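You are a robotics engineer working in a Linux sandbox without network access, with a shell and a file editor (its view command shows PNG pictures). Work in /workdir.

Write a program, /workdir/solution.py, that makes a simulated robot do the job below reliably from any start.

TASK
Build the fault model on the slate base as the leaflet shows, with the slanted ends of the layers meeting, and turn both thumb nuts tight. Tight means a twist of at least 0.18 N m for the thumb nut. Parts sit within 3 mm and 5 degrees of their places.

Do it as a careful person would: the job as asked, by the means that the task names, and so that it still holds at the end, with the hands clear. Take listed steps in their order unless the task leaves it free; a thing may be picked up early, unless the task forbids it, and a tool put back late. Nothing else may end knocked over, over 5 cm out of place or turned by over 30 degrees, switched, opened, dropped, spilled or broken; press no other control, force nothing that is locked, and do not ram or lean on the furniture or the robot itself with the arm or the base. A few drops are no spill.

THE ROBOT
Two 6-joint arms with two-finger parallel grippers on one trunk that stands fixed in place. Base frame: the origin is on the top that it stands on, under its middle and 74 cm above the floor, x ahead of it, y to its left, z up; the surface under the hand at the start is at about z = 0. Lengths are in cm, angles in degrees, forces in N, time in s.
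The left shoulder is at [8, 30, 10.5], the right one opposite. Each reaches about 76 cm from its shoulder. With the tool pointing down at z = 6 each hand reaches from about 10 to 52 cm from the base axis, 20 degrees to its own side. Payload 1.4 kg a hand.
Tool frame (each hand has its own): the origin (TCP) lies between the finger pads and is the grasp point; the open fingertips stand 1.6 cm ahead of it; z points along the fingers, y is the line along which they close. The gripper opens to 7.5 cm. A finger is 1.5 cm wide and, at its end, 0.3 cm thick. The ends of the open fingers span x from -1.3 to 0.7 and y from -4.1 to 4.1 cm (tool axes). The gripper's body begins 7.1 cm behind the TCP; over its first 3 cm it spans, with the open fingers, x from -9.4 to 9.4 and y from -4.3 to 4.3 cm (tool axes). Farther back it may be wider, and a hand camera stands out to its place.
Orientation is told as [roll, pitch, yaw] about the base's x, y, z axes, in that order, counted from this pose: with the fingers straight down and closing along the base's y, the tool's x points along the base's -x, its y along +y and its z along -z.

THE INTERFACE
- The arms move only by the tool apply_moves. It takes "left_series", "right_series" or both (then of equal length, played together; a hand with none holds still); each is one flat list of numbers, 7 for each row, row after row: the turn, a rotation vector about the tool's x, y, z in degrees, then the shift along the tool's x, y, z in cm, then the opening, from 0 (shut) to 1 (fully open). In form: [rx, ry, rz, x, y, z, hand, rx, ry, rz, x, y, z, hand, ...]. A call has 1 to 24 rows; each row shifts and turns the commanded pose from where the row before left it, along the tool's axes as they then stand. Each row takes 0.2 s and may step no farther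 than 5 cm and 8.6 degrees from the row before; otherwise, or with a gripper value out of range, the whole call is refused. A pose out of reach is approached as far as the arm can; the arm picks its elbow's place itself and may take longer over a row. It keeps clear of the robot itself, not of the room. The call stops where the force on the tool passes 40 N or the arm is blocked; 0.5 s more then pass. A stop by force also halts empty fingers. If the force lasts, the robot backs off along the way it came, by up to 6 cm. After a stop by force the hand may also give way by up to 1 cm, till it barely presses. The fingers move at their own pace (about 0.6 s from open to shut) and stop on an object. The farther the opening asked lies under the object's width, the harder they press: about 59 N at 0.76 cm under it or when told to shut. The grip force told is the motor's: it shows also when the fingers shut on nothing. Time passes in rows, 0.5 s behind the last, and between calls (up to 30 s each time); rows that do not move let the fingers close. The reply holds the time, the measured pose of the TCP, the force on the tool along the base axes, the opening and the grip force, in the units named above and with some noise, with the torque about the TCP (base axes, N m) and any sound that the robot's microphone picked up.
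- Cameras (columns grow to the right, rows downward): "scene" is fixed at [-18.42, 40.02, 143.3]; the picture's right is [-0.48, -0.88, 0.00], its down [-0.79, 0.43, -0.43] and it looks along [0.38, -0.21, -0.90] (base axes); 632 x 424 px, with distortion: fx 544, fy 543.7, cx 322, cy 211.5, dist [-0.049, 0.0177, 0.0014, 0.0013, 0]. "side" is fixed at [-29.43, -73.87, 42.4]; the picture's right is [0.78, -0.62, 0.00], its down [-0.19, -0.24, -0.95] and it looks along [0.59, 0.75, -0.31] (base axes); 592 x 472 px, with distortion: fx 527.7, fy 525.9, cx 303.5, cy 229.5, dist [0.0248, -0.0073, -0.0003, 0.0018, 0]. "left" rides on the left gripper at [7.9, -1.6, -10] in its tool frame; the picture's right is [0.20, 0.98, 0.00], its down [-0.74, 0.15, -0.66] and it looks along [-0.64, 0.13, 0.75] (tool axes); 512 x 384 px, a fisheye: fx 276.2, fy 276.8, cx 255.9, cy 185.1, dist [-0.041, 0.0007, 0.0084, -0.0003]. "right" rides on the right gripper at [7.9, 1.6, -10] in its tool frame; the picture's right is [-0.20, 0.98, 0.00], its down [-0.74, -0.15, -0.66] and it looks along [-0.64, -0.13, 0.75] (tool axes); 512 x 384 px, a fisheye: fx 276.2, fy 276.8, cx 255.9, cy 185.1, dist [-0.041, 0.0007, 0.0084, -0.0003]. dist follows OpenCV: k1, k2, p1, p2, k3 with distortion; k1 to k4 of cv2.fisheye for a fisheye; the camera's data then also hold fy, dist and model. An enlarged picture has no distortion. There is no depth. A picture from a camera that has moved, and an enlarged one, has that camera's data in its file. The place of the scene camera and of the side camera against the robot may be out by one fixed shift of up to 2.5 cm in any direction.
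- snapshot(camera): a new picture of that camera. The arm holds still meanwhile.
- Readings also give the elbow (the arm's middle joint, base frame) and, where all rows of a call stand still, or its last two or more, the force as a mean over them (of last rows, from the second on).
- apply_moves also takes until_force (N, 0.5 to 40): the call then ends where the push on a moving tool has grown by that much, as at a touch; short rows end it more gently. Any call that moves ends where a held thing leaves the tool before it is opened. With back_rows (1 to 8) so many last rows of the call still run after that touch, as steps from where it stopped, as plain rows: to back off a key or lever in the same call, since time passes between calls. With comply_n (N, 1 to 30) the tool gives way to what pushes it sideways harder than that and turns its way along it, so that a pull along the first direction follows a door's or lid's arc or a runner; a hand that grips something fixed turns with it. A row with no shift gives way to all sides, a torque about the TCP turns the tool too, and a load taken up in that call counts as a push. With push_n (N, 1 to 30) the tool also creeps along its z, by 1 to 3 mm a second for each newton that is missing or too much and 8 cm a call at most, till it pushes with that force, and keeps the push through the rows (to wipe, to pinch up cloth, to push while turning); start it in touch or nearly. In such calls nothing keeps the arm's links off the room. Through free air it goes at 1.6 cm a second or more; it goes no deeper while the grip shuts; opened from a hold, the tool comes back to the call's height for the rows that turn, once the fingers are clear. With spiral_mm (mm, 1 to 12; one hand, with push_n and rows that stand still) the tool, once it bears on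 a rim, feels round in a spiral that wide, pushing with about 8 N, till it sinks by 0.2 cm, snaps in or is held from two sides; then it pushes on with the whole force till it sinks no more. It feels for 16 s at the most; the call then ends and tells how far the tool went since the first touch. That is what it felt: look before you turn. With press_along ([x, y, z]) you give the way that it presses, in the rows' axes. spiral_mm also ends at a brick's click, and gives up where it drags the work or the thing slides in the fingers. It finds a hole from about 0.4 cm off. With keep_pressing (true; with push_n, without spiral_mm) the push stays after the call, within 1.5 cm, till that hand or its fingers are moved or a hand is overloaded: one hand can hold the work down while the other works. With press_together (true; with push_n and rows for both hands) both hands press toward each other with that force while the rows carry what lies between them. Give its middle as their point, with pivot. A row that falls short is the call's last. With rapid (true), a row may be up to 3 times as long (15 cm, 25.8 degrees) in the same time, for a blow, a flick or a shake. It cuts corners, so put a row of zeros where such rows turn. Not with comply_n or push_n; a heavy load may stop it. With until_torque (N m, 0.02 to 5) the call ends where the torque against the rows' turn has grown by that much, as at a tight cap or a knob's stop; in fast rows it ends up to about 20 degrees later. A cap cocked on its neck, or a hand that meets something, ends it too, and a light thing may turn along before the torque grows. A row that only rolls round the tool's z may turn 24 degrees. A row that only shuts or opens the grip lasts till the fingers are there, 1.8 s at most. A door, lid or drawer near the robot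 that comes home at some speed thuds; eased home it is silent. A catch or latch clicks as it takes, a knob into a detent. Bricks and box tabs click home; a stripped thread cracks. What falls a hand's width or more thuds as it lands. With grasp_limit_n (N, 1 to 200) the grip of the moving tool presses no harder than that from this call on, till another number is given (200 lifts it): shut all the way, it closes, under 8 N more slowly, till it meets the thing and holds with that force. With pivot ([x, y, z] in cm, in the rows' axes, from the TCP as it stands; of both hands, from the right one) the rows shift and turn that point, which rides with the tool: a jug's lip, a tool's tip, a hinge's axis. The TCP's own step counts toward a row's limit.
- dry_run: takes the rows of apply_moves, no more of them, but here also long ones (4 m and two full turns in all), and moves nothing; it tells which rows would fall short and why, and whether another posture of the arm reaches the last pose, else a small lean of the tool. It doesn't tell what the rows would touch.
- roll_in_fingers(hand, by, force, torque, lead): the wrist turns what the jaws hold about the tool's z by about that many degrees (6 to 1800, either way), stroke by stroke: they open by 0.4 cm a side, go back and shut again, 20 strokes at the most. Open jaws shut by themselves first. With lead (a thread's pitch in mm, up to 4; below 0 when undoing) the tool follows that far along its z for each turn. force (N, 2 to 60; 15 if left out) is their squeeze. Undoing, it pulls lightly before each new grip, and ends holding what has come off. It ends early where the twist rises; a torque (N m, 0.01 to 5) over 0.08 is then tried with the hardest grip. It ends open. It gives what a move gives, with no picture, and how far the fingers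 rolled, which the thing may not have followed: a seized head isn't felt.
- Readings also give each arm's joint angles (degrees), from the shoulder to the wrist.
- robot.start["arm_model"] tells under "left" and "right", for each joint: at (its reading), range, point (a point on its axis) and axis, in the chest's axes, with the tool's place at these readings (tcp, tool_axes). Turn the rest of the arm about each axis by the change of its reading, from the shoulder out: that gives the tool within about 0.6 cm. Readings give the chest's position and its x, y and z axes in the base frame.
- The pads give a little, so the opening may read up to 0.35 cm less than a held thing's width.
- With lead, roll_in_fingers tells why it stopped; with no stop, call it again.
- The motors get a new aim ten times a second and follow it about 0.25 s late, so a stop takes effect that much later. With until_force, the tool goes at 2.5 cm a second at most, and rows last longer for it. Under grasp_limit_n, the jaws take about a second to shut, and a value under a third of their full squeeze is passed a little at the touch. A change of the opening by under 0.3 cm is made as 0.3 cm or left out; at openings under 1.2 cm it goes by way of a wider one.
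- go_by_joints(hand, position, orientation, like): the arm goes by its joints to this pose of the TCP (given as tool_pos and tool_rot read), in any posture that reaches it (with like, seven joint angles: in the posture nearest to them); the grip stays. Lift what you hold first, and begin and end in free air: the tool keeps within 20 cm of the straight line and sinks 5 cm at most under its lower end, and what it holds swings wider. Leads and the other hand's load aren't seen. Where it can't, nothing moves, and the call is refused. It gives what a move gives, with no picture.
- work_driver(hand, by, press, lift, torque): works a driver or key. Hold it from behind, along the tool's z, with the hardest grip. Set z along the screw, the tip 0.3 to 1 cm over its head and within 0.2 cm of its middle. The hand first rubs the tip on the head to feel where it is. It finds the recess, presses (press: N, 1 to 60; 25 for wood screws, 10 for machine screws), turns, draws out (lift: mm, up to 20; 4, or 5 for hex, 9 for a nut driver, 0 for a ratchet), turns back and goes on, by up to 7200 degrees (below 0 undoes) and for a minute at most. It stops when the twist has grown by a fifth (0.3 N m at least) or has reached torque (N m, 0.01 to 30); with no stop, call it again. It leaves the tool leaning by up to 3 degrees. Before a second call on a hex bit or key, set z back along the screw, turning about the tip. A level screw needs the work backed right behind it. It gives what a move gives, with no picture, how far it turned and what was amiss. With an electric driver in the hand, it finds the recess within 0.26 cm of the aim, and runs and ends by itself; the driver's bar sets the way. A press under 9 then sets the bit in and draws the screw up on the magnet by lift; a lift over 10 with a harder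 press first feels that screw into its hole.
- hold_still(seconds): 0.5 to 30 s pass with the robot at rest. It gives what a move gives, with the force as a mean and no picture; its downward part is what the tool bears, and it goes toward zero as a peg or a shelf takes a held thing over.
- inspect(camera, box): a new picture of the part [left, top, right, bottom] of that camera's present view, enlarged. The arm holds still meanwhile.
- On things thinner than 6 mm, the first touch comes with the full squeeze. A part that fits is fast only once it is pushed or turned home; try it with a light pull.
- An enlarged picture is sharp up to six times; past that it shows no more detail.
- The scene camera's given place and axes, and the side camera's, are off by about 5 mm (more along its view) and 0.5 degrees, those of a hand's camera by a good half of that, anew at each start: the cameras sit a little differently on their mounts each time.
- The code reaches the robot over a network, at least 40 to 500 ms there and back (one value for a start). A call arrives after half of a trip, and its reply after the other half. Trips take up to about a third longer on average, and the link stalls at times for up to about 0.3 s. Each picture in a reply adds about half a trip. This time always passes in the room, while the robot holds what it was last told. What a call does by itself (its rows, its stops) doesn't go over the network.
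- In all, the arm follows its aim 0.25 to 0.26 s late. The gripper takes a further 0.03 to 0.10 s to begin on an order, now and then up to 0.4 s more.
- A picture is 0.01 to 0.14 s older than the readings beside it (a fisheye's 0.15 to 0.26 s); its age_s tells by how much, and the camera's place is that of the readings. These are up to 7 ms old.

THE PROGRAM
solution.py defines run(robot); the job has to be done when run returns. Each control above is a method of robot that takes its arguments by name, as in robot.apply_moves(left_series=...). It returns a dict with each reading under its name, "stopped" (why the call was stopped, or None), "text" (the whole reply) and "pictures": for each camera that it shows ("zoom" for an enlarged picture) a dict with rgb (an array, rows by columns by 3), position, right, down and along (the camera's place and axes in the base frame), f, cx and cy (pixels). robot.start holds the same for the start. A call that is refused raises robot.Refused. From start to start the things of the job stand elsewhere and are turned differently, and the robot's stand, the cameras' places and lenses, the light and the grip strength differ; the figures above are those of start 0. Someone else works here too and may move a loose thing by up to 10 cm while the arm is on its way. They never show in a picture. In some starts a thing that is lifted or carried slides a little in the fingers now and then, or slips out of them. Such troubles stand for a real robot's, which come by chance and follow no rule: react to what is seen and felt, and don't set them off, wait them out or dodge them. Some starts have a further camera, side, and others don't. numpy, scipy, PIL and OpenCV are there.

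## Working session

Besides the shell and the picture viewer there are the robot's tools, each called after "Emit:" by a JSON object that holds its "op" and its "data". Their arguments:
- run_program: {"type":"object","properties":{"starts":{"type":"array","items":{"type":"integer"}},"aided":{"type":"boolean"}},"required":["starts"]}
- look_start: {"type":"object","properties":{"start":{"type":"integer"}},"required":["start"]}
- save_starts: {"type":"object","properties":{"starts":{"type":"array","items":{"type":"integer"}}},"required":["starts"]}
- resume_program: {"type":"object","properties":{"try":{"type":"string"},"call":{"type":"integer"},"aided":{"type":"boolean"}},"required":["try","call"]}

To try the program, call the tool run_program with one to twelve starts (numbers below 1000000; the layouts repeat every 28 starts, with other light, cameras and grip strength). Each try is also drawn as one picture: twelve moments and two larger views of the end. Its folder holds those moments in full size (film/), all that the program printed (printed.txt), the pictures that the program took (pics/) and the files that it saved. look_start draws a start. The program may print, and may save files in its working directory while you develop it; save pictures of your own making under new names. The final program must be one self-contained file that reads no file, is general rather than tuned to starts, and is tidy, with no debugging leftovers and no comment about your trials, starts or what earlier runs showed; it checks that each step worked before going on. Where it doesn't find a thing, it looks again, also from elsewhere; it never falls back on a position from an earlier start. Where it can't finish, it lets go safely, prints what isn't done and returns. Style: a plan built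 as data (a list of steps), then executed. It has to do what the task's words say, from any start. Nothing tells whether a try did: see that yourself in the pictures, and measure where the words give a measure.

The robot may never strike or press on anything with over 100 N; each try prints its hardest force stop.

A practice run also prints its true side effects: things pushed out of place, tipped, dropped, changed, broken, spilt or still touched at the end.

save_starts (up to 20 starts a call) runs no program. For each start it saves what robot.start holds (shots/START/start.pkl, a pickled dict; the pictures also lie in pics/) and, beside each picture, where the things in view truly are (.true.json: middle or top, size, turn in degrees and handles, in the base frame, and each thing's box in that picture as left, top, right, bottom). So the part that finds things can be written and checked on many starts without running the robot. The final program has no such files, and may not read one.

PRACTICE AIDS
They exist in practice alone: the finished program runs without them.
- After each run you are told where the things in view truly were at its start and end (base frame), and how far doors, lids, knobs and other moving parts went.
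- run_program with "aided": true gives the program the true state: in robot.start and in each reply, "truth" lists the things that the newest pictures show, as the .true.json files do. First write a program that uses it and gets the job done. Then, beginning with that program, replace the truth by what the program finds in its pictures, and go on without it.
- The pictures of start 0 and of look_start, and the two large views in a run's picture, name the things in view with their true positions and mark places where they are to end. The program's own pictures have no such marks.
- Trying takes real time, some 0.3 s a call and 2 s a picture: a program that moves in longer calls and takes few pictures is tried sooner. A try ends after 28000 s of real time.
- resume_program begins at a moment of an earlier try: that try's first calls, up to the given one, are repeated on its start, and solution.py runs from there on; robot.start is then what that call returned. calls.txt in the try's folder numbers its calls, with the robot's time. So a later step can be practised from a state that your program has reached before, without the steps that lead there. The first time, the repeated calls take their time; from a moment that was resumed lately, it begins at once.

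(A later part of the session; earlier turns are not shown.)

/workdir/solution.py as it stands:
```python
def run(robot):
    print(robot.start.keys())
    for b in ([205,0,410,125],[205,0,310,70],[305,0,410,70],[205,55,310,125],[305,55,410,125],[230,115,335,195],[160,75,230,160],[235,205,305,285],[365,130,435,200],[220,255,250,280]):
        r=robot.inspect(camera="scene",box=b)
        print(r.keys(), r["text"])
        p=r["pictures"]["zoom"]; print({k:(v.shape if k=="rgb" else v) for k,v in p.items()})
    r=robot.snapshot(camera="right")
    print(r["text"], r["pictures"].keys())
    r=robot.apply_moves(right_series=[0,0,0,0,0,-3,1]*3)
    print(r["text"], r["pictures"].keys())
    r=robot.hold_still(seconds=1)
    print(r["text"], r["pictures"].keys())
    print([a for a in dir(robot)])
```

View /tmp/a.png

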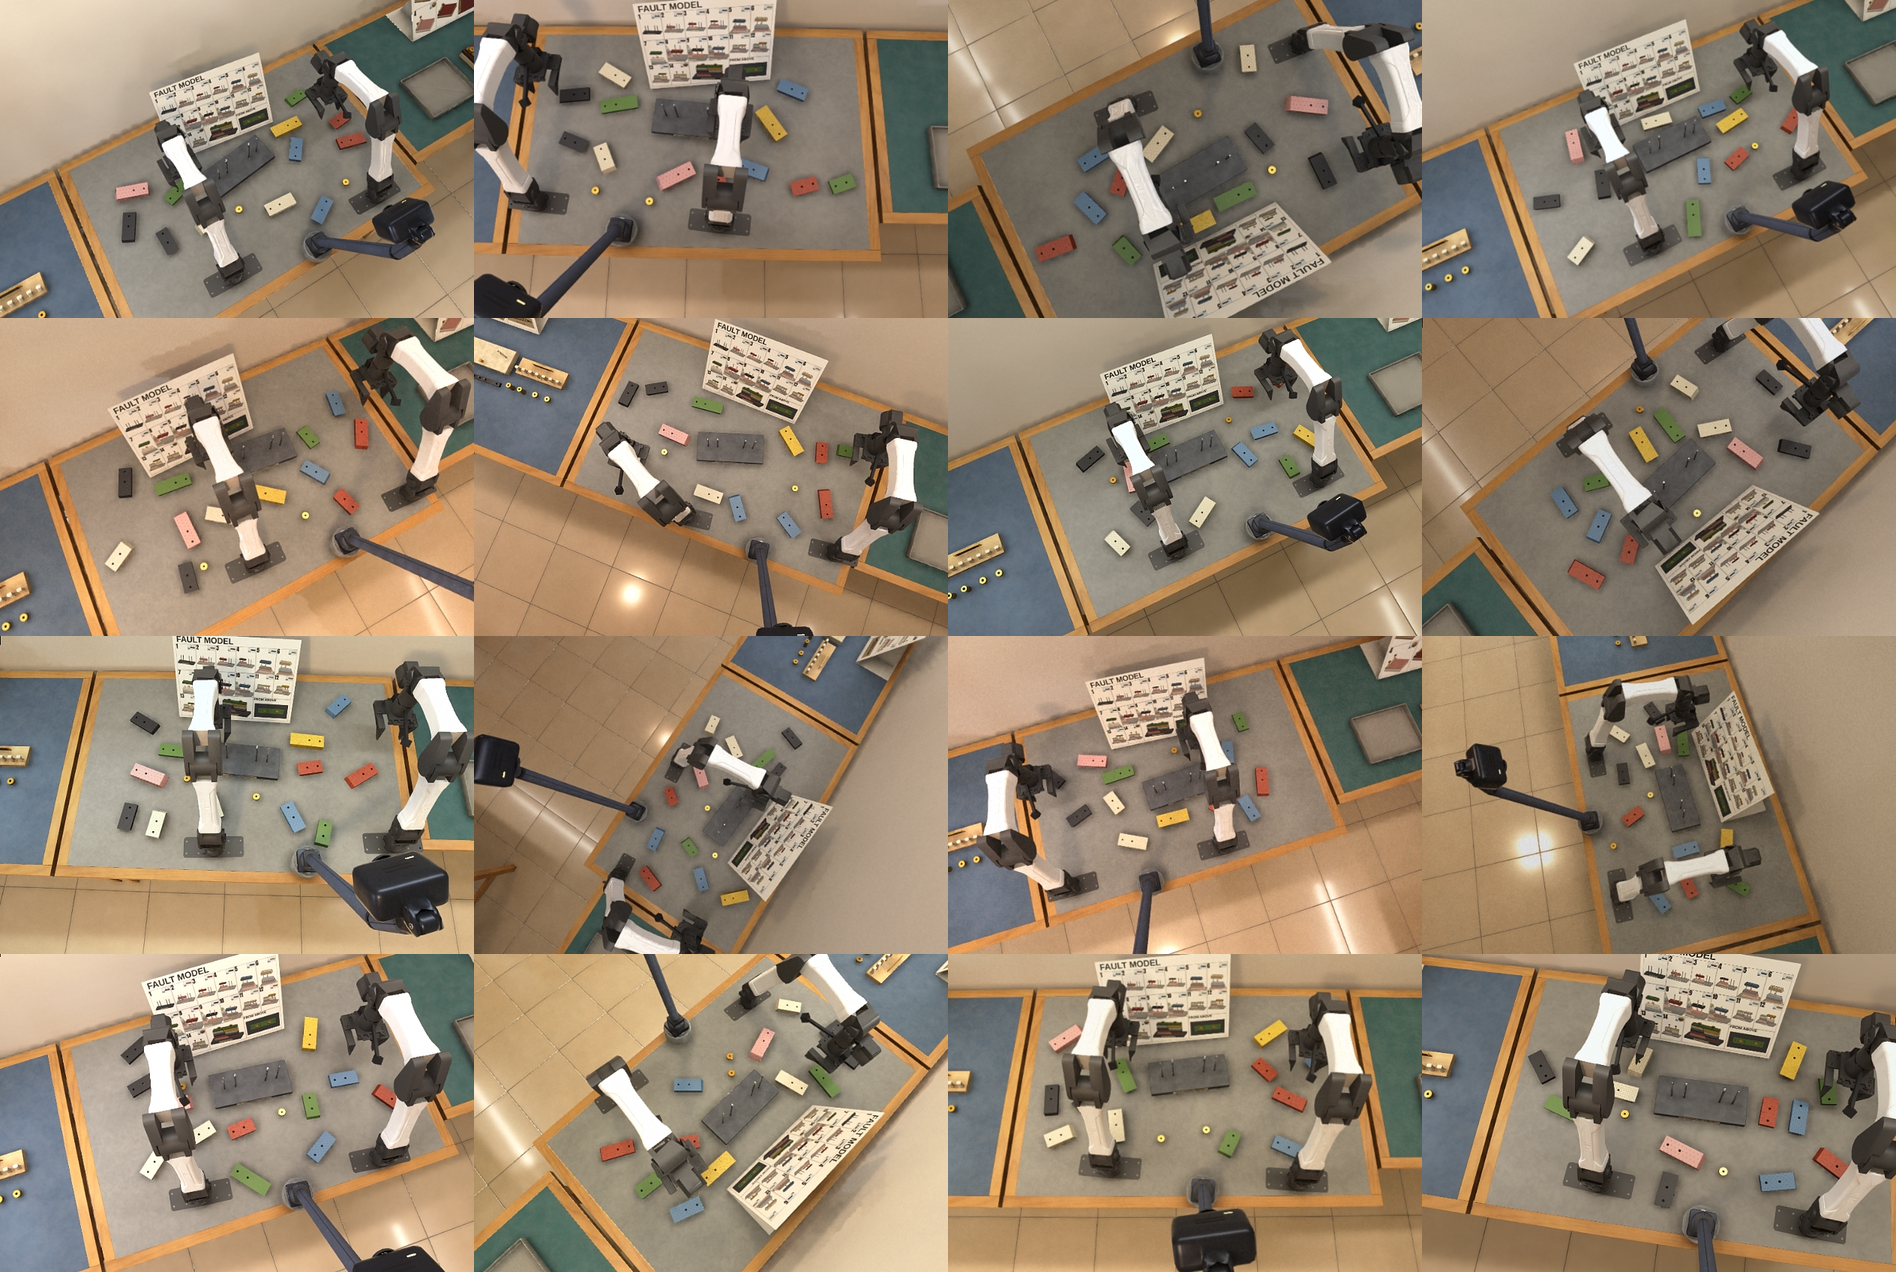

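View /tmp/b.png

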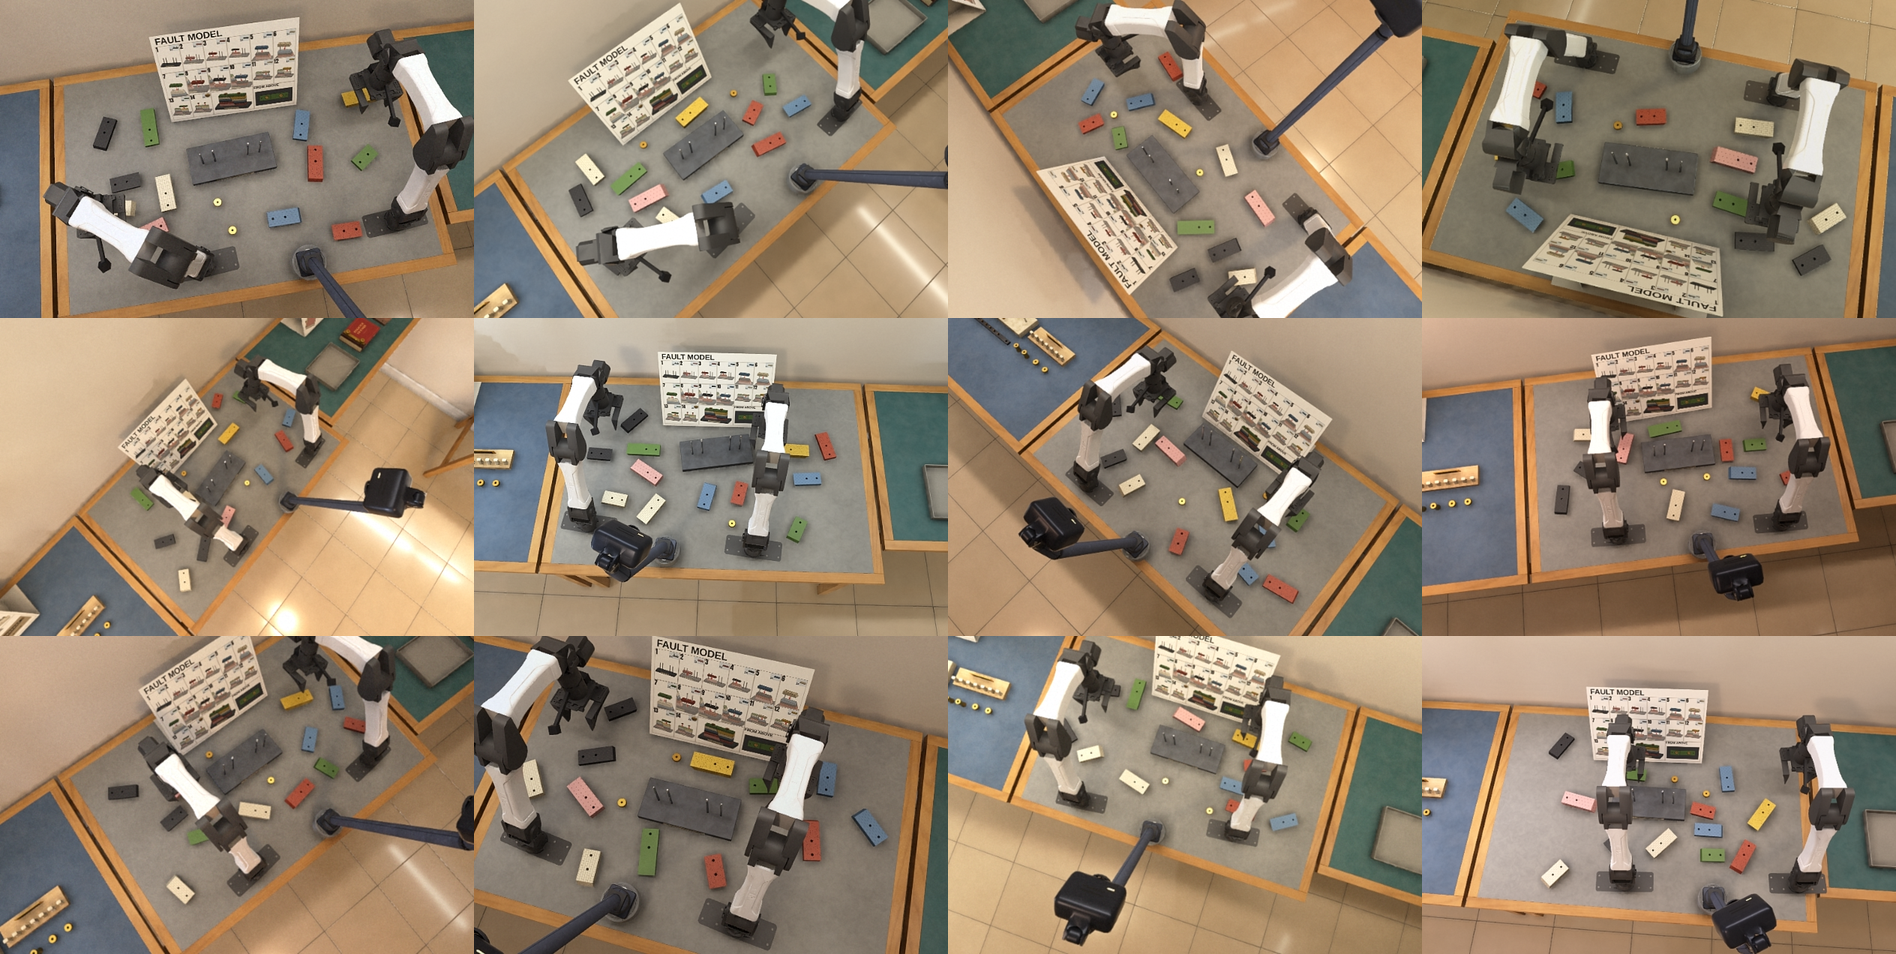

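```bash
mkdir -p /workdir/src; cd /workdir; cat > src/a_geom.py <<'E'
import numpy as np
import cv2
from scipy import ndimage
from scipy.optimize import least_squares
from scipy.spatial.transform import Rotation

# ---------------------------------------------------------------- geometry
# A pose is a 4 x 4 matrix, in cm.

DOWN = np.diag([-1.0, 1.0, -1.0])
UP = np.array([0.0, 0.0, 1.0])


def pose(R=None, p=(0, 0, 0)):
    T = np.eye(4)
    if R is not None:
        T[:3, :3] = R
    T[:3, 3] = p
    return T


def shift(x=0.0, y=0.0, z=0.0):
    return pose(None, (x, y, z))


def rot(vector):
    """Rotation matrix of a rotation vector in degrees."""
    return cv2.Rodrigues(np.radians(np.asarray(vector, float)))[0]


def rotvec(R):
    return Rotation.from_matrix(R[:3, :3]).as_rotvec(degrees=True)


def turn(x=0.0, y=0.0, z=0.0):
    return pose(rot((x, y, z)))


def inv(T):
    R = T[:3, :3].T
    return pose(R, -R @ T[:3, 3])


def apply(T, points):
    return np.asarray(points, float) @ T[:3, :3].T + T[:3, 3]


def flat(x, y, yaw, z=0.0):
    return pose(rot((0, 0, yaw)), (x, y, z))


def yaw_of(T):
    return np.degrees(np.arctan2(T[1, 0], T[0, 0]))


def tilt_of(T):
    return np.degrees(np.arccos(np.clip(T[2, 2], -1, 1)))


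def wrap(angle):
    return (angle + 180.0) % 360.0 - 180.0


def gap(A, B):
    """Distance and angle between two poses."""
    cos = (np.trace(A[:3, :3].T @ B[:3, :3]) - 1) / 2
    return np.linalg.norm(A[:3, 3] - B[:3, 3]), np.degrees(np.arccos(np.clip(cos, -1, 1)))


def blend(A, B, t):
    R = A[:3, :3] @ rot(t * rotvec(A[:3, :3].T @ B[:3, :3]))
    return pose(R, (1 - t) * A[:3, 3] + t * B[:3, 3])


def tool_pose(reading, side):
    R = Rotation.from_euler("xyz", reading[side + "_tool_rot"], degrees=True).as_matrix()
    return pose(R @ DOWN, reading[side + "_tool_pos"])


class Kinematics:
    """One arm: a turning foot, three parallel joints, a wrist hinge and a roll."""

    def __init__(self, model, chest):
        used = [0, 1, 3, 4, 5, 6]
        self.used = used
        self.at = np.array(model["at"])[used]
        self.range = np.array(model["range"])[used]
        self.points = np.array(model["point"])[used] + chest
        axes = np.array(model["axis"])[used]
        self.axes = axes / np.linalg.norm(axes, axis=1, keepdims=True)
        u, _, v = np.linalg.svd(np.array(model["tool_axes"]).T)
        self.home = pose(u @ v, np.array(model["tcp"]) + chest)
        self.foot = self.points[0, :2]

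    def frames(self, q):
        T, out = np.eye(4), []
        for point, axis, change in zip(self.points, self.axes, q - self.at):
            R = rot(axis * change)
            T = T @ pose(R, point - R @ point)
            out.append(T)
        return out

    def forward(self, q):
        return self.frames(q)[-1] @ self.home
E
cat > /tmp/k.py <<'E'
import sys; sys.path.insert(0,'/workdir/src')
from a_geom import *
import pickle
np.set_printoptions(precision=3,suppress=True,linewidth=150)
for s in (0,5,18):
  d=pickle.load(open(f'/workdir/shots/{s}/start.pkl','rb'))
  for side in('left','right'):
    K=Kinematics(d['arm_model'][side],np.array(d['chest position']))
    q=np.array([0,0,90,90,90,0.])
    F=K.frames(q)
    print(s,side,gap(K.home,tool_pose(d,side)))
    print(np.array([np.r_[apply(F[i],K.points[i]),F[i][:3,:3]@K.axes[i]] for i in range(6)]))
    print(K.forward(q)[:3])
    p=d['pictures'][side]
    C=pose(np.array([p['right'],p['down'],p['along']]).T,p['position'])
    print((inv(K.home)@C)[:3])
E
python3 /tmp/k.py
```

```text
0 left (np.float64(0.00999999999999801), np.float64(0.027012771706993136))
[[ 6.    30.     6.42   0.     0.    -1.   ]
 [ 8.    29.997 10.51  -0.     1.     0.   ]
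 [ 7.998 30.    36.912 -0.     1.     0.   ]
 [32.501 30.001 42.919 -0.     1.     0.   ]
 [36.445 30.003 35.514  1.     0.     0.   ]
 [32.494 30.    31.988 -0.    -0.     1.   ]]
[[-1.    -0.     0.    28.097]
 [-0.     1.     0.    30.007]
 [-0.     0.    -1.    18.885]]
[[  0.205  -0.738  -0.643   7.837]
 [  0.979   0.155   0.133  -1.738]
 [  0.001  -0.657   0.754 -10.003]]
0 right (np.float64(0.024494897427833433), np.float64(0.04460848335420128))
[[  6.    -30.      6.42    0.      0.      1.   ]
 [  8.    -29.995  10.51    0.      1.      0.   ]
 [  7.997 -30.002  36.908   0.      1.     -0.   ]
 [ 32.495 -29.995  42.913   0.      1.     -0.   ]
 [ 36.445 -30.003  35.515  -1.      0.     -0.   ]
 [ 32.503 -29.998  31.984   0.     -0.     -1.   ]]
[[ -1.      0.      0.     28.096]
 [  0.      1.     -0.    -30.005]
 [ -0.     -0.     -1.     18.887]]
[[ -0.201  -0.739  -0.644   7.752]
 [  0.98   -0.151  -0.133   1.542]
 [  0.001  -0.657   0.754 -10.071]]
5 left (np.float64(0.024494897427830533), np.float64(0.04010862618841758))
[[ 6.01  30.01   6.41   0.     0.    -1.   ]
 [ 8.008 30.01  10.5    0.     1.    -0.   ]
 [ 8.016 30.007 36.908  0.     1.     0.   ]
 [32.515 30.002 42.906  0.     1.     0.   ]
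 [36.457 30.007 35.505  1.    -0.    -0.   ]
 [32.511 30.008 31.975  0.    -0.     1.   ]]
[[-1.     0.    -0.    28.109]
 [ 0.     1.     0.    30.011]
 [ 0.     0.    -1.    18.871]]
[[  0.203  -0.739  -0.643   7.835]
 [  0.979   0.153   0.134  -1.762]
 [ -0.001  -0.656   0.754 -10.03 ]]
5 right (np.float64(0.014142135623730649), np.float64(0.04218751522383825))
[[  6.01  -29.99    6.41    0.      0.      1.   ]
 [  8.01  -29.985  10.5     0.      1.     -0.   ]
 [  8.009 -29.99   36.906   0.      1.     -0.   ]
 [ 32.511 -29.989  42.902   0.      1.     -0.   ]
 [ 36.457 -29.987  35.503  -1.      0.      0.   ]
 [ 32.509 -29.996  31.979  -0.     -0.     -1.   ]]
[[ -1.      0.     -0.     28.107]
 [  0.      1.     -0.    -29.992]
 [  0.     -0.     -1.     18.871]]
[[ -0.203  -0.739  -0.642   7.775]
 [  0.979  -0.153  -0.133   1.528]
 [ -0.     -0.656   0.755 -10.111]]
18 left (np.float64(0.024494897427830533), np.float64(0.0335285790273292))
[[ 6.    30.     6.4    0.     0.    -1.   ]
 [ 8.    29.995 10.49   0.     1.    -0.   ]
 [ 8.    30.002 36.898  0.     1.     0.   ]
 [32.495 29.995 42.892  0.     1.     0.   ]
 [36.444 30.004 35.5    1.    -0.     0.   ]
 [32.502 30.    31.968 -0.     0.     1.   ]]
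[[-1.     0.     0.    28.098]
 [ 0.     1.    -0.    30.   ]
 [-0.    -0.    -1.    18.869]]
[[ 0.203 -0.738 -0.643  7.833]
 [ 0.979  0.153  0.133 -1.749]
 [-0.    -0.657  0.754 -9.996]]
18 right (np.float64(0.01999999999999602), np.float64(0.06164328687368455))
[[  6.    -30.      6.4     0.      0.      1.   ]
 [  8.003 -30.001  10.49    0.      1.     -0.   ]
 [  8.002 -29.996  36.893   0.      1.      0.   ]
 [ 32.497 -30.     42.897   0.      1.      0.   ]
 [ 36.448 -29.998  35.489  -1.      0.     -0.   ]
 [ 32.497 -29.999  31.967   0.      0.     -1.   ]]
[[ -1.      0.      0.     28.098]
 [  0.      1.      0.    -29.998]
 [ -0.      0.     -1.     18.862]]
[[ -0.203  -0.739  -0.643   7.756]
 [  0.979  -0.153  -0.133   1.529]
 [ -0.     -0.656   0.754 -10.103]]
```

```bash
cd /workdir; python3 - <<'E'
s=open('src/a_geom.py').read()
s=s[:s.index('class Kinematics')]
s+='''class Kinematics:
    """One arm: a turning foot, three parallel hinges, a side hinge and a roll.

    Joint values count from the posture with the upper arm upright and the tool down.
    """

    USED = [0, 1, 3, 4, 5, 6]
    ZERO = np.array([0.0, 0.0, 90.0, 90.0, 90.0, 0.0])
    AXES = np.array([[0, 0, 1], [0, 1, 0], [0, 1, 0], [0, 1, 0], [1, 0, 0], [0, 0, 1]], float)

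    def __init__(self, model, chest):
        at = np.array(model["at"])[self.USED]
        T, points, signs = np.eye(4), [], []
        for k, i in enumerate(self.USED):
            point, axis = np.array(model["point"][i]) + chest, np.array(model["axis"][i])
            points.append(apply(T, point))
            signs.append(np.sign(T[:3, :3] @ axis @ self.AXES[k]))
            R = rot(axis * (self.ZERO[k] - at[k]))
            T = T @ pose(R, point - R @ point)
        self.signs = np.array(signs)
        self.limits = np.sort((np.array(model["range"])[self.USED] - self.ZERO[:, None]) * self.signs[:, None])
        self.points = np.array(points)
        self.points[:, 1] = points[0][1]
        self.points[4] = self.points[5] = (points[5][0], points[0][1], points[4][2])
        self.foot = self.points[0]
        self.home = pose(DOWN, apply(T, np.array(model["tcp"]) + chest))
        self.home[1, 3] = self.foot[1]
        self.wrist = apply(inv(self.home), self.points[4])

    def joints(self, reading):
        return (np.array(reading)[self.USED] - self.ZERO) * self.signs

    def frames(self, q):
        T, out = np.eye(4), []
        for point, axis, angle in zip(self.points, self.AXES, q):
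            R = rot(axis * angle)
            T = T @ pose(R, point - R @ point)
            out.append(T)
        return out

    def forward(self, q):
        return self.frames(q)[-1] @ self.home

    def inverse(self, T):
        """Joint values for a tool pose, or None where the arm is too short."""
        P = self.points
        W = T[:3, :3] @ self.wrist + T[:3, 3]
        dx, dy = W[0] - P[0, 0], W[1] - P[0, 1]
        swing = math.atan2(dy, dx)
        c, s = math.cos(swing), math.sin(swing)
        M = np.array([[c, s, 0], [-s, c, 0], [0, 0, 1]]) @ T[:3, :3] @ DOWN
        side = math.asin(max(-1.0, min(1.0, -M[1, 2])))
        pitch, roll = math.atan2(M[0, 2], M[2, 2]), math.atan2(M[1, 0], M[1, 1])
        upper, fore, hand = (complex(d[2], d[0]) for d in np.diff(P[1:5], axis=0))
        reach = complex(W[2] - P[1, 2], math.hypot(dx, dy) - P[1, 0] + P[0, 0]) - hand * cmath.exp(1j * pitch)
        cos = (abs(reach) ** 2 - abs(upper) ** 2 - abs(fore) ** 2) / (2 * abs(upper) * abs(fore))
        if abs(cos) >= 1:
            return None
        elbow = math.acos(cos) - cmath.phase(fore / upper)
        shoulder = cmath.phase(reach / (upper + fore * cmath.exp(1j * elbow)))
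        return np.degrees([swing, shoulder, elbow, pitch - shoulder - elbow, side, roll])

    def margin(self, T):
        """Degrees that the tightest joint has to spare at a tool pose."""
        q = self.inverse(T)
        if q is None:
            return -90.0
        return min((q - self.limits[:, 0]).min(), (self.limits[:, 1] - q).min(), q[2] + 62.0)
'''
s=s.replace("import numpy as np\n","import cmath\nimport math\n\nimport numpy as np\n")
open('src/a_geom.py','w').write(s)
E
cat > /tmp/k.py <<'E'
import sys; sys.path.insert(0,'/workdir/src')
from a_geom import *
import pickle,json,glob
np.set_printoptions(precision=2,suppress=True,linewidth=150)
for s in (5,18):
  d=pickle.load(open(f'/workdir/shots/{s}/start.pkl','rb'))
  for side in('left','right'):
    K=Kinematics(d['arm_model'][side],np.array(d['chest position']))
    q=K.joints(d[side+'_joint angles'])
    print(q,K.inverse(tool_pose(d,side)),gap(K.forward(q),tool_pose(d,side)),K.wrist)
    q=np.array([20,30,-10,-40,30,50.]); print(K.inverse(K.forward(q)))
print(K.limits)
for s in range(28):
  d=pickle.load(open(f'/workdir/shots/{s}/start.pkl','rb'))
  b=[t for t in json.load(open(f'/workdir/shots/{s}/pics/000_scene.true.json'))['things'] if t['name']=='slate base'][0]
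  yaw=b['yaw'] if b['yaw']>0 else b['yaw']+180
  B=flat(*b['centre'][:2],yaw)
  out=[]
  for sg,side in((1,'left'),(-1,'right')):
    K=Kinematics(d['arm_model'][side],np.array(d['chest position']))
    # tool x toward outer end, lean beta (body outward)
    row=''
    for beta in range(-10,45,5):
        T=B@shift(sg*6,0,17)@turn(z=0 if sg<0 else 180)@pose(DOWN)@turn(y=-beta)
        row+='%4d'%K.margin(T)
    out.append(row)
  print('%2d'%s,b['centre'][:2],b['yaw'],'\t',' |'.join(out))
print(T)
E
python3 /tmp/k.py
```

```text
[ 54.1   2.6  13.7 -17.    0.8 -54. ] [ 54.18   2.63  13.71 -16.9    0.77 -54.09] (np.float64(0.05919362846923337), np.float64(0.1510546961813716)) [ -4.4    0.   -16.63]
[ 20.  30. -10. -40.  30.  50.]
[  0.4  25.8 -16.2  -8.3   0.3  -0.5] [  0.41  25.84 -16.19  -8.26   0.31  -0.51] (np.float64(0.03460686633265192), np.float64(0.09809105891485546)) [ -4.4    0.   -16.63]
[ 20.  30. -10. -40.  30.  50.]
[ -0.4  25.1 -14.5  -9.1  -0.3   0.4] [ -0.45  25.09 -14.43  -9.05  -0.31   0.45] (np.float64(0.06147994411003469), np.float64(0.09850115046174733)) [ -4.4    0.   -16.63]
[ 20.  30. -10. -40.  30.  50.]
[-54.9   2.4  12.9 -15.5  -0.6  54.9] [-54.98   2.42  12.82 -15.48  -0.53  54.98] (np.float64(0.036856887799554136), np.float64(0.07641673777102011)) [ -4.4    0.   -16.63]
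[ 20.  30. -10. -40.  30.  50.]
[[-148.  173.]
 [ -88.  118.]
 [ -88.   85.]
 [-178.   -2.]
 [ -88.   88.]
 [-118.  118.]]
 0 [40.8, 9.0] 100.0 	  -16 -11  -6  -2   1   5   9  13  16  20  23 | -90 -90 -90 -90 -90 -90 -90 -90 -90   1  10
 1 [39.1, -17.5] -90.0 	  -90 -90 -90 -90 -90 -90 -90 -90 -90 -90   9 |  -3  -1   0   0   1   1   2   2   2   2   1
 2 [33.3, -15.6] -82.0 	  -90 -90 -90 -90 -90 -90 -90  10  21  30  39 |   0   1   1   2   2   3   3   2   2   1   0
 3 [36.4, 7.2] 91.0 	   -9  -6  -2   0   3   6   9  12  14  17  19 | -90 -90 -90 -90 -90  -4   4  11  17  23  30
 4 [40.4, 14.2] -92.0 	   -6  -4  -3  -1   0   0   1   2   3   3   3 | -90 -90 -90 -90 -90 -90 -90 -90 -90   5  20
 5 [37.2, 19.8] -79.0 	   -2   0   1   2   4   5   6   7   8   9   9 | -90 -90 -90 -90 -90 -90 -90 -90 -90 -90 -90
 6 [35.6, 10.3] -91.0 	   -5  -3   0   1   3   6   7   9  11  12  13 | -90 -90 -90 -90 -90 -90   1  10  18  26  33
 7 [36.9, -13.8] -82.0 	  -90 -90 -90 -90 -90 -90 -90   3  18  27  36 |  -2  -1   0   0   1   1   2   2   2   1   0
 8 [36.8, 20.1] -97.0 	    0   1   1   0   0   0   0  -2  -3  -5  -7 | -90 -90 -90 -90 -90 -90 -90 -90 -90  -2  19
 9 [39.4, 17.9] -100.0 	   -1  -1  -1  -1  -1  -2  -3  -4  -5  -7  -9 | -90 -90 -90 -90 -90 -90 -90 -90 -90   3  21
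10 [33.2, -19.2] -87.0 	  -90 -90 -90 -90 -90 -90 -90 -90   0  19  31 |   0   1   2   2   2   2   2   1   0   0  -2
11 [36.3, 3.2] -87.0 	  -16 -11  -6  -1   2   7  11  15  18  22  26 | -90 -90 -90 -11  -4   1   6  11  16  21  26
12 [38.9, 6.8] -89.0 	  -14  -9  -6  -2   0   4   7  10  13  15  18 | -90 -90 -90 -90 -90 -90  -1   6  13  20  26
13 [37.5, -0.8] -84.0 	  -90 -90 -15  -7   0   5  10  16  21  26  32 | -90 -18 -12  -7  -2   1   4   8  12  15  18
14 [39.6, 7.1] -78.0 	  -17 -11  -6  -1   2   7  11  15  20  24  28 | -90 -90 -90 -90 -90 -90 -90 -90  -1   5  10
15 [34.9, 5.8] -86.0 	  -10  -6  -2   1   5   8  12  15  18  22  25 | -90 -90 -90 -18  -7   0   6  12  17  23  28
16 [36.2, 15.3] -90.0 	   -2   0   0   2   3   4   5   6   6   6   6 | -90 -90 -90 -90 -90 -90 -90 -90   5  20  29
17 [33.0, 14.9] -97.0 	    0   0   1   2   3   3   3   3   3   2   1 | -90 -90 -90 -90 -90 -90  -6  12  22  31  39
18 [35.1, -15.4] -90.0 	  -90 -90 -90 -90 -90 -90 -90 -90  12  22  31 |  -2   0   1   2   3   4   5   6   6   6   6
19 [36.8, -3.1] -85.0 	  -90 -90 -90 -11  -2   3  10  16  21  27  33 | -15 -11  -7  -3   0   3   6   9  12  15  18
20 [34.0, 9.9] -87.0 	   -5  -2   0   3   5   8  10  13  15  17  19 | -90 -90 -90 -90 -90  -6   3  11  18  25  31
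21 [40.3, -11.6] 106.0 	  -90 -90 -90 -90 -90 -90 -90   4  19  29  38 |  -5  -5  -4  -4  -4  -4  -5  -5  -6  -7  -9
22 [46.7, -0.1] 88.0 	  -90 -90 -90 -90 -90 -90 -90 -90 -90   1   7 | -90 -90 -90 -90 -90 -90 -90 -90   0   7  14
23 [35.3, 5.4] -88.0 	  -10  -6  -3   0   4   7  11  14  17  20  23 | -90 -90 -90 -17  -6   0   7  13  18  24  29
24 [37.1, 5.5] -95.0 	  -11  -8  -5  -2   0   3   6   8  11  13  15 | -90 -90 -90 -90  -9   0   8  14  21  27  34
25 [30.3, -6.8] -83.0 	  -90 -90 -15  -5   2   9  15  22  28  34  41 |  -4  -1   0   3   5   7   9  11  13  15  16
26 [34.1, -6.2] -96.0 	  -90 -90 -90 -17  -6   0   6  11  17  22  27 |  -9  -5  -1   2   6   9  13  16  20  23  27
27 [34.9, 22.4] -93.0 	    1   2   2   1   1   0   0  -1  -2  -4  -7 | -90 -90 -90 -90 -90 -90 -90 -90 -90 -90   9
[[-0.04 -1.    0.03 34.59]
 [-0.76  0.05  0.64 16.41]
 [-0.64  0.   -0.77 17.  ]
 [ 0.    0.    0.    1.  ]]
```

```bash
cd /workdir; cat > src/x_exp1.py <<'E'
np.set_printoptions(precision=2,suppress=True,linewidth=170)
def rows_between(A,B,grip,step=4.0,ang=8.0):
    d,a=gap(A,B); n=max(1,int(np.ceil(max(d/step,a/ang))))
    out=[];P=A
    for k in range(1,n+1):
        Q=blend(A,B,k/n); D=inv(P)@Q
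        out+= list(rotvec(D))+list(D[:3,3])+[grip]; P=Q
    return [float(v) for v in out]
def run(robot):
    r=robot.start
    K=Kinematics(r['arm_model']['left'],np.array(r['chest position']))
    cmd=tool_pose(r,'left')
    def show(tag,r):
        T=tool_pose(r,'left'); D=inv(cmd)@T
        print(tag,'t',r['time_s'],'pos',T[:3,3],'err',T[:3,3]-cmd[:3,3],rotvec(T[:3,:3]@cmd[:3,:3].T),'dq',K.inverse(T)-K.inverse(cmd),'F',r['left_force'],r['stopped'] or '')
    def go(T,tag,**kw):
        nonlocal cmd
        r=robot.apply_moves(left_series=rows_between(cmd,T,1),**kw); cmd=T; show(tag,r); return r
    for i in range(3): go(cmd,'zero')
    T0=pose(DOWN,(30,30,13))
    go(T0,'T0')
    show('hold',robot.hold_still(seconds=1))
    for i in range(3): go(cmd,'zero')
    for ax in range(3):
        for s in [1]*6+[-1]*8:
            v=np.zeros(3); v[ax]=0.1*s
            go(shift(*v)@cmd,'step %d %d'%(ax,s))
    T1=pose(rot((0,0,-70))@DOWN,(30,25,12))@turn(y=-25)
    go(T1,'T1'); show('hold',robot.hold_still(seconds=1))
    go(T0,'T0'); go(T1,'T1'); r=go(T0,'T0')
    print(r['text'])
E
cat > build.sh <<'E'
#!/bin/bash
# usage: build.sh files...
cd /workdir/src; python3 - "$@" <<'P'
import sys
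open('/workdir/solution.py','w').write('\n\n'.join(open(f).read().rstrip('\n')+'\n' for f in sys.argv[1:]))
P
E
chmod +x build.sh; ./build.sh a_geom.py x_exp1.py
```

```text
(no output)
```

Emit:
{"op": "run_program", "data": {"starts": [2]}}

```text
start 2: the program ran to its end; ended at 54 s after 55 calls; force stops 0; side effects: none; picture: runs/005_start2/film.png
truly, at the start (base frame, cm): slate base middle [33.3, -15.6, 6.7], turned -82.0 degrees; pink layer middle [25.7, 23.4, 1.2], turned -118.0 degrees; red layer middle [38.0, -64.9, 0.8], turned 89.0 degrees; black layer middle [46.3, 20.1, 0.7], turned -177.0 degrees; blue layer middle [16.4, -43.9, 0.8], turned 102.0 degrees; cream layer middle [4.5, 12.2, 1.0], turned 163.0 degrees; green layer middle [46.5, -45.0, 0.7], turned -158.0 degrees; red layer middle [26.3, -38.9, 0.8], turned -39.0 degrees; black layer middle [29.7, 5.7, 0.7], turned 19.0 degrees; blue layer middle [30.5, -50.8, 0.8], turned 25.0 degrees; cream layer middle [19.8, -24.5, 1.0], turned 121.0 degrees; yellow layer middle [47.0, -23.0, 1.2], turned -87.0 degrees; green layer middle [43.6, -8.3, 0.7], turned 93.0 degrees; thumb nut middle [40.3, 5.4, 0.7], turned -160.0 degrees; thumb nut middle [15.5, -9.3, 0.7], turned 177.0 degrees; leaflet middle [61.3, -17.4, 13.3], turned -85.0 degrees
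truly, at the end (base frame, cm): slate base middle [33.3, -15.6, 6.7], turned -82.0 degrees; pink layer middle [25.7, 23.4, 1.2], turned -118.0 degrees; red layer middle [38.0, -64.9, 0.8], turned 89.0 degrees; black layer middle [46.3, 20.1, 0.7], turned -177.0 degrees; blue layer middle [16.4, -43.9, 0.8], turned 102.0 degrees; cream layer middle [4.5, 12.2, 1.0], turned 163.0 degrees; green layer middle [46.5, -45.0, 0.7], turned -158.0 degrees; red layer middle [26.3, -38.9, 0.8], turned -39.0 degrees; black layer middle [29.7, 5.7, 0.7], turned 19.0 degrees; blue layer middle [30.5, -50.8, 0.8], turned 25.0 degrees; cream layer middle [19.8, -24.5, 1.0], turned 121.0 degrees; yellow layer middle [47.0, -23.0, 1.2], turned -87.0 degrees; green layer middle [43.6, -8.3, 0.7], turned 93.0 degrees; thumb nut middle [40.3, 5.4, 0.7], turned -160.0 degrees; thumb nut middle [15.5, -9.3, 0.7], turned 177.0 degrees; leaflet middle [61.3, -17.4, 13.3], turned -85.0 degrees
0.04  0.01 -0.12] [-0.1  0.2 -0.2] dq [ 0.05  0.09  0.22 -0.1  -0.1  -0.25] F [0.7, 0.4, 0.1] 
step 2 -1 t 36.5 pos [29.79 29.81 13.37] err [-0.01  0.01 -0.03] [-0.1  0.2 -0.2] dq [ 0.05  0.16 -0.06  0.1  -0.1  -0.25] F [0.4, 1.3, 0.3] 
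step 2 -1 t 37.3 pos [29.84 29.8  13.28] err [ 0.04  0.   -0.02] [-0.1  0.1 -0.2] dq [ 0.03  0.18 -0.12  0.04 -0.1  -0.23] F [1.0, 0.7, 1.3] 
step 2 -1 t 38.1 pos [29.84 29.8  13.23] err [0.04 0.   0.03] [-0.1  0.1 -0.2] dq [ 0.03  0.18 -0.24  0.16 -0.1  -0.23] F [0.5, 0.0, 0.6] 
step 2 -1 t 38.9 pos [29.84 29.79 13.19] err [ 0.04 -0.01  0.09] [-0.1  0.1 -0.2] dq [ 0.01  0.18 -0.37  0.29 -0.1  -0.21] F [0.5, -0.2, 0.7] 
step 2 -1 t 39.7 pos [29.87 29.79 13.14] err [ 0.07 -0.01  0.14] [-0.1  0.  -0.2] dq [ 0.01  0.15 -0.48  0.32 -0.1  -0.21] F [0.9, -0.8, -0.5] 
step 2 -1 t 40.5 pos [29.89 29.81 13.02] err [0.09 0.01 0.12] [-0.1  0.  -0.2] dq [ 0.05  0.2  -0.48  0.28 -0.1  -0.25] F [-0.2, 0.3, 0.7] 
step 2 -1 t 41.3 pos [29.89 29.81 12.91] err [0.09 0.01 0.11] [-0.1  0.  -0.2] dq [ 0.05  0.2  -0.45  0.26 -0.1  -0.25] F [0.3, 1.0, 0.4] 
T1 t 43.9 pos [30.06 25.14 11.93] err [ 0.06  0.14 -0.07] [-0.06  0.17  0.62] dq [ 0.38  0.17  0.03 -0.13 -0.03  0.26] F [0.7, -0.7, 0.2] 
hold t 45.5 pos [30.05 25.1  11.93] err [ 0.05  0.1  -0.07] [0.03 0.2  0.52] dq [ 0.22  0.2  -0.01 -0.1   0.07  0.31] F [0.9, -0.8, 0.4] 
T0 t 48.1 pos [29.98 29.8  12.93] err [-0.02 -0.2  -0.07] [-0.4  0.  -0.3] dq [-0.22 -0.04  0.2  -0.16 -0.4  -0.08] F [-2.5, 0.0, -1.9] 
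T1 t 50.7 pos [30.1  25.18 12.03] err [0.1  0.18 0.03] [0.09 0.32 0.77] dq [ 0.38  0.37 -0.39  0.2   0.14  0.41] F [1.5, -0.4, -0.2] 
T0 t 53.5 pos [29.91 29.9  13.02] err [-0.09 -0.1   0.02] [-0.3 -0.2 -0.5] dq [-0.1  -0.38  0.31 -0.13 -0.3  -0.4 ] F [1.0, -0.5, 0.9] 
time_s: 53.5
left_tool_pos: [29.91, 29.9, 13.02]
left_tool_rot: [-0.3, -0.2, -0.5]
left_force: [1.0, -0.5, 0.9]
left_wrist_torque: [-0.05, 0.01, -0.07]
left_opening: 7.5
left_gripper_force: 0.0
left_joint angles: [0.1, 2.2, 0.0, 101.1, 76.5, 89.7, -0.4]
left_elbow: [9.0, 29.99, 36.89]
right_tool_pos: [39.66, -29.61, 12.13]
right_tool_rot: [0.3, 1.5, 0.1]
right_force: [-0.2, -0.4, -0.5]
right_wrist_torque: [0.03, 0.02, 0.01]
right_opening: 7.5
right_gripper_force: 0.1
right_joint angles: [0.5, 25.9, 0.0, 73.8, 81.9, 89.7, 0.4]
right_elbow: [19.48, -29.9, 34.21]
left joints allow a turn about the tool's z of: [120.0, -120.0]
chest position: [0.01, -0.02, 10.52]
chest axes: [[1.0, 0.0, 0.0], [0.0, 1.0, 0.0], [0.0, 0.0, 1.0]]
```

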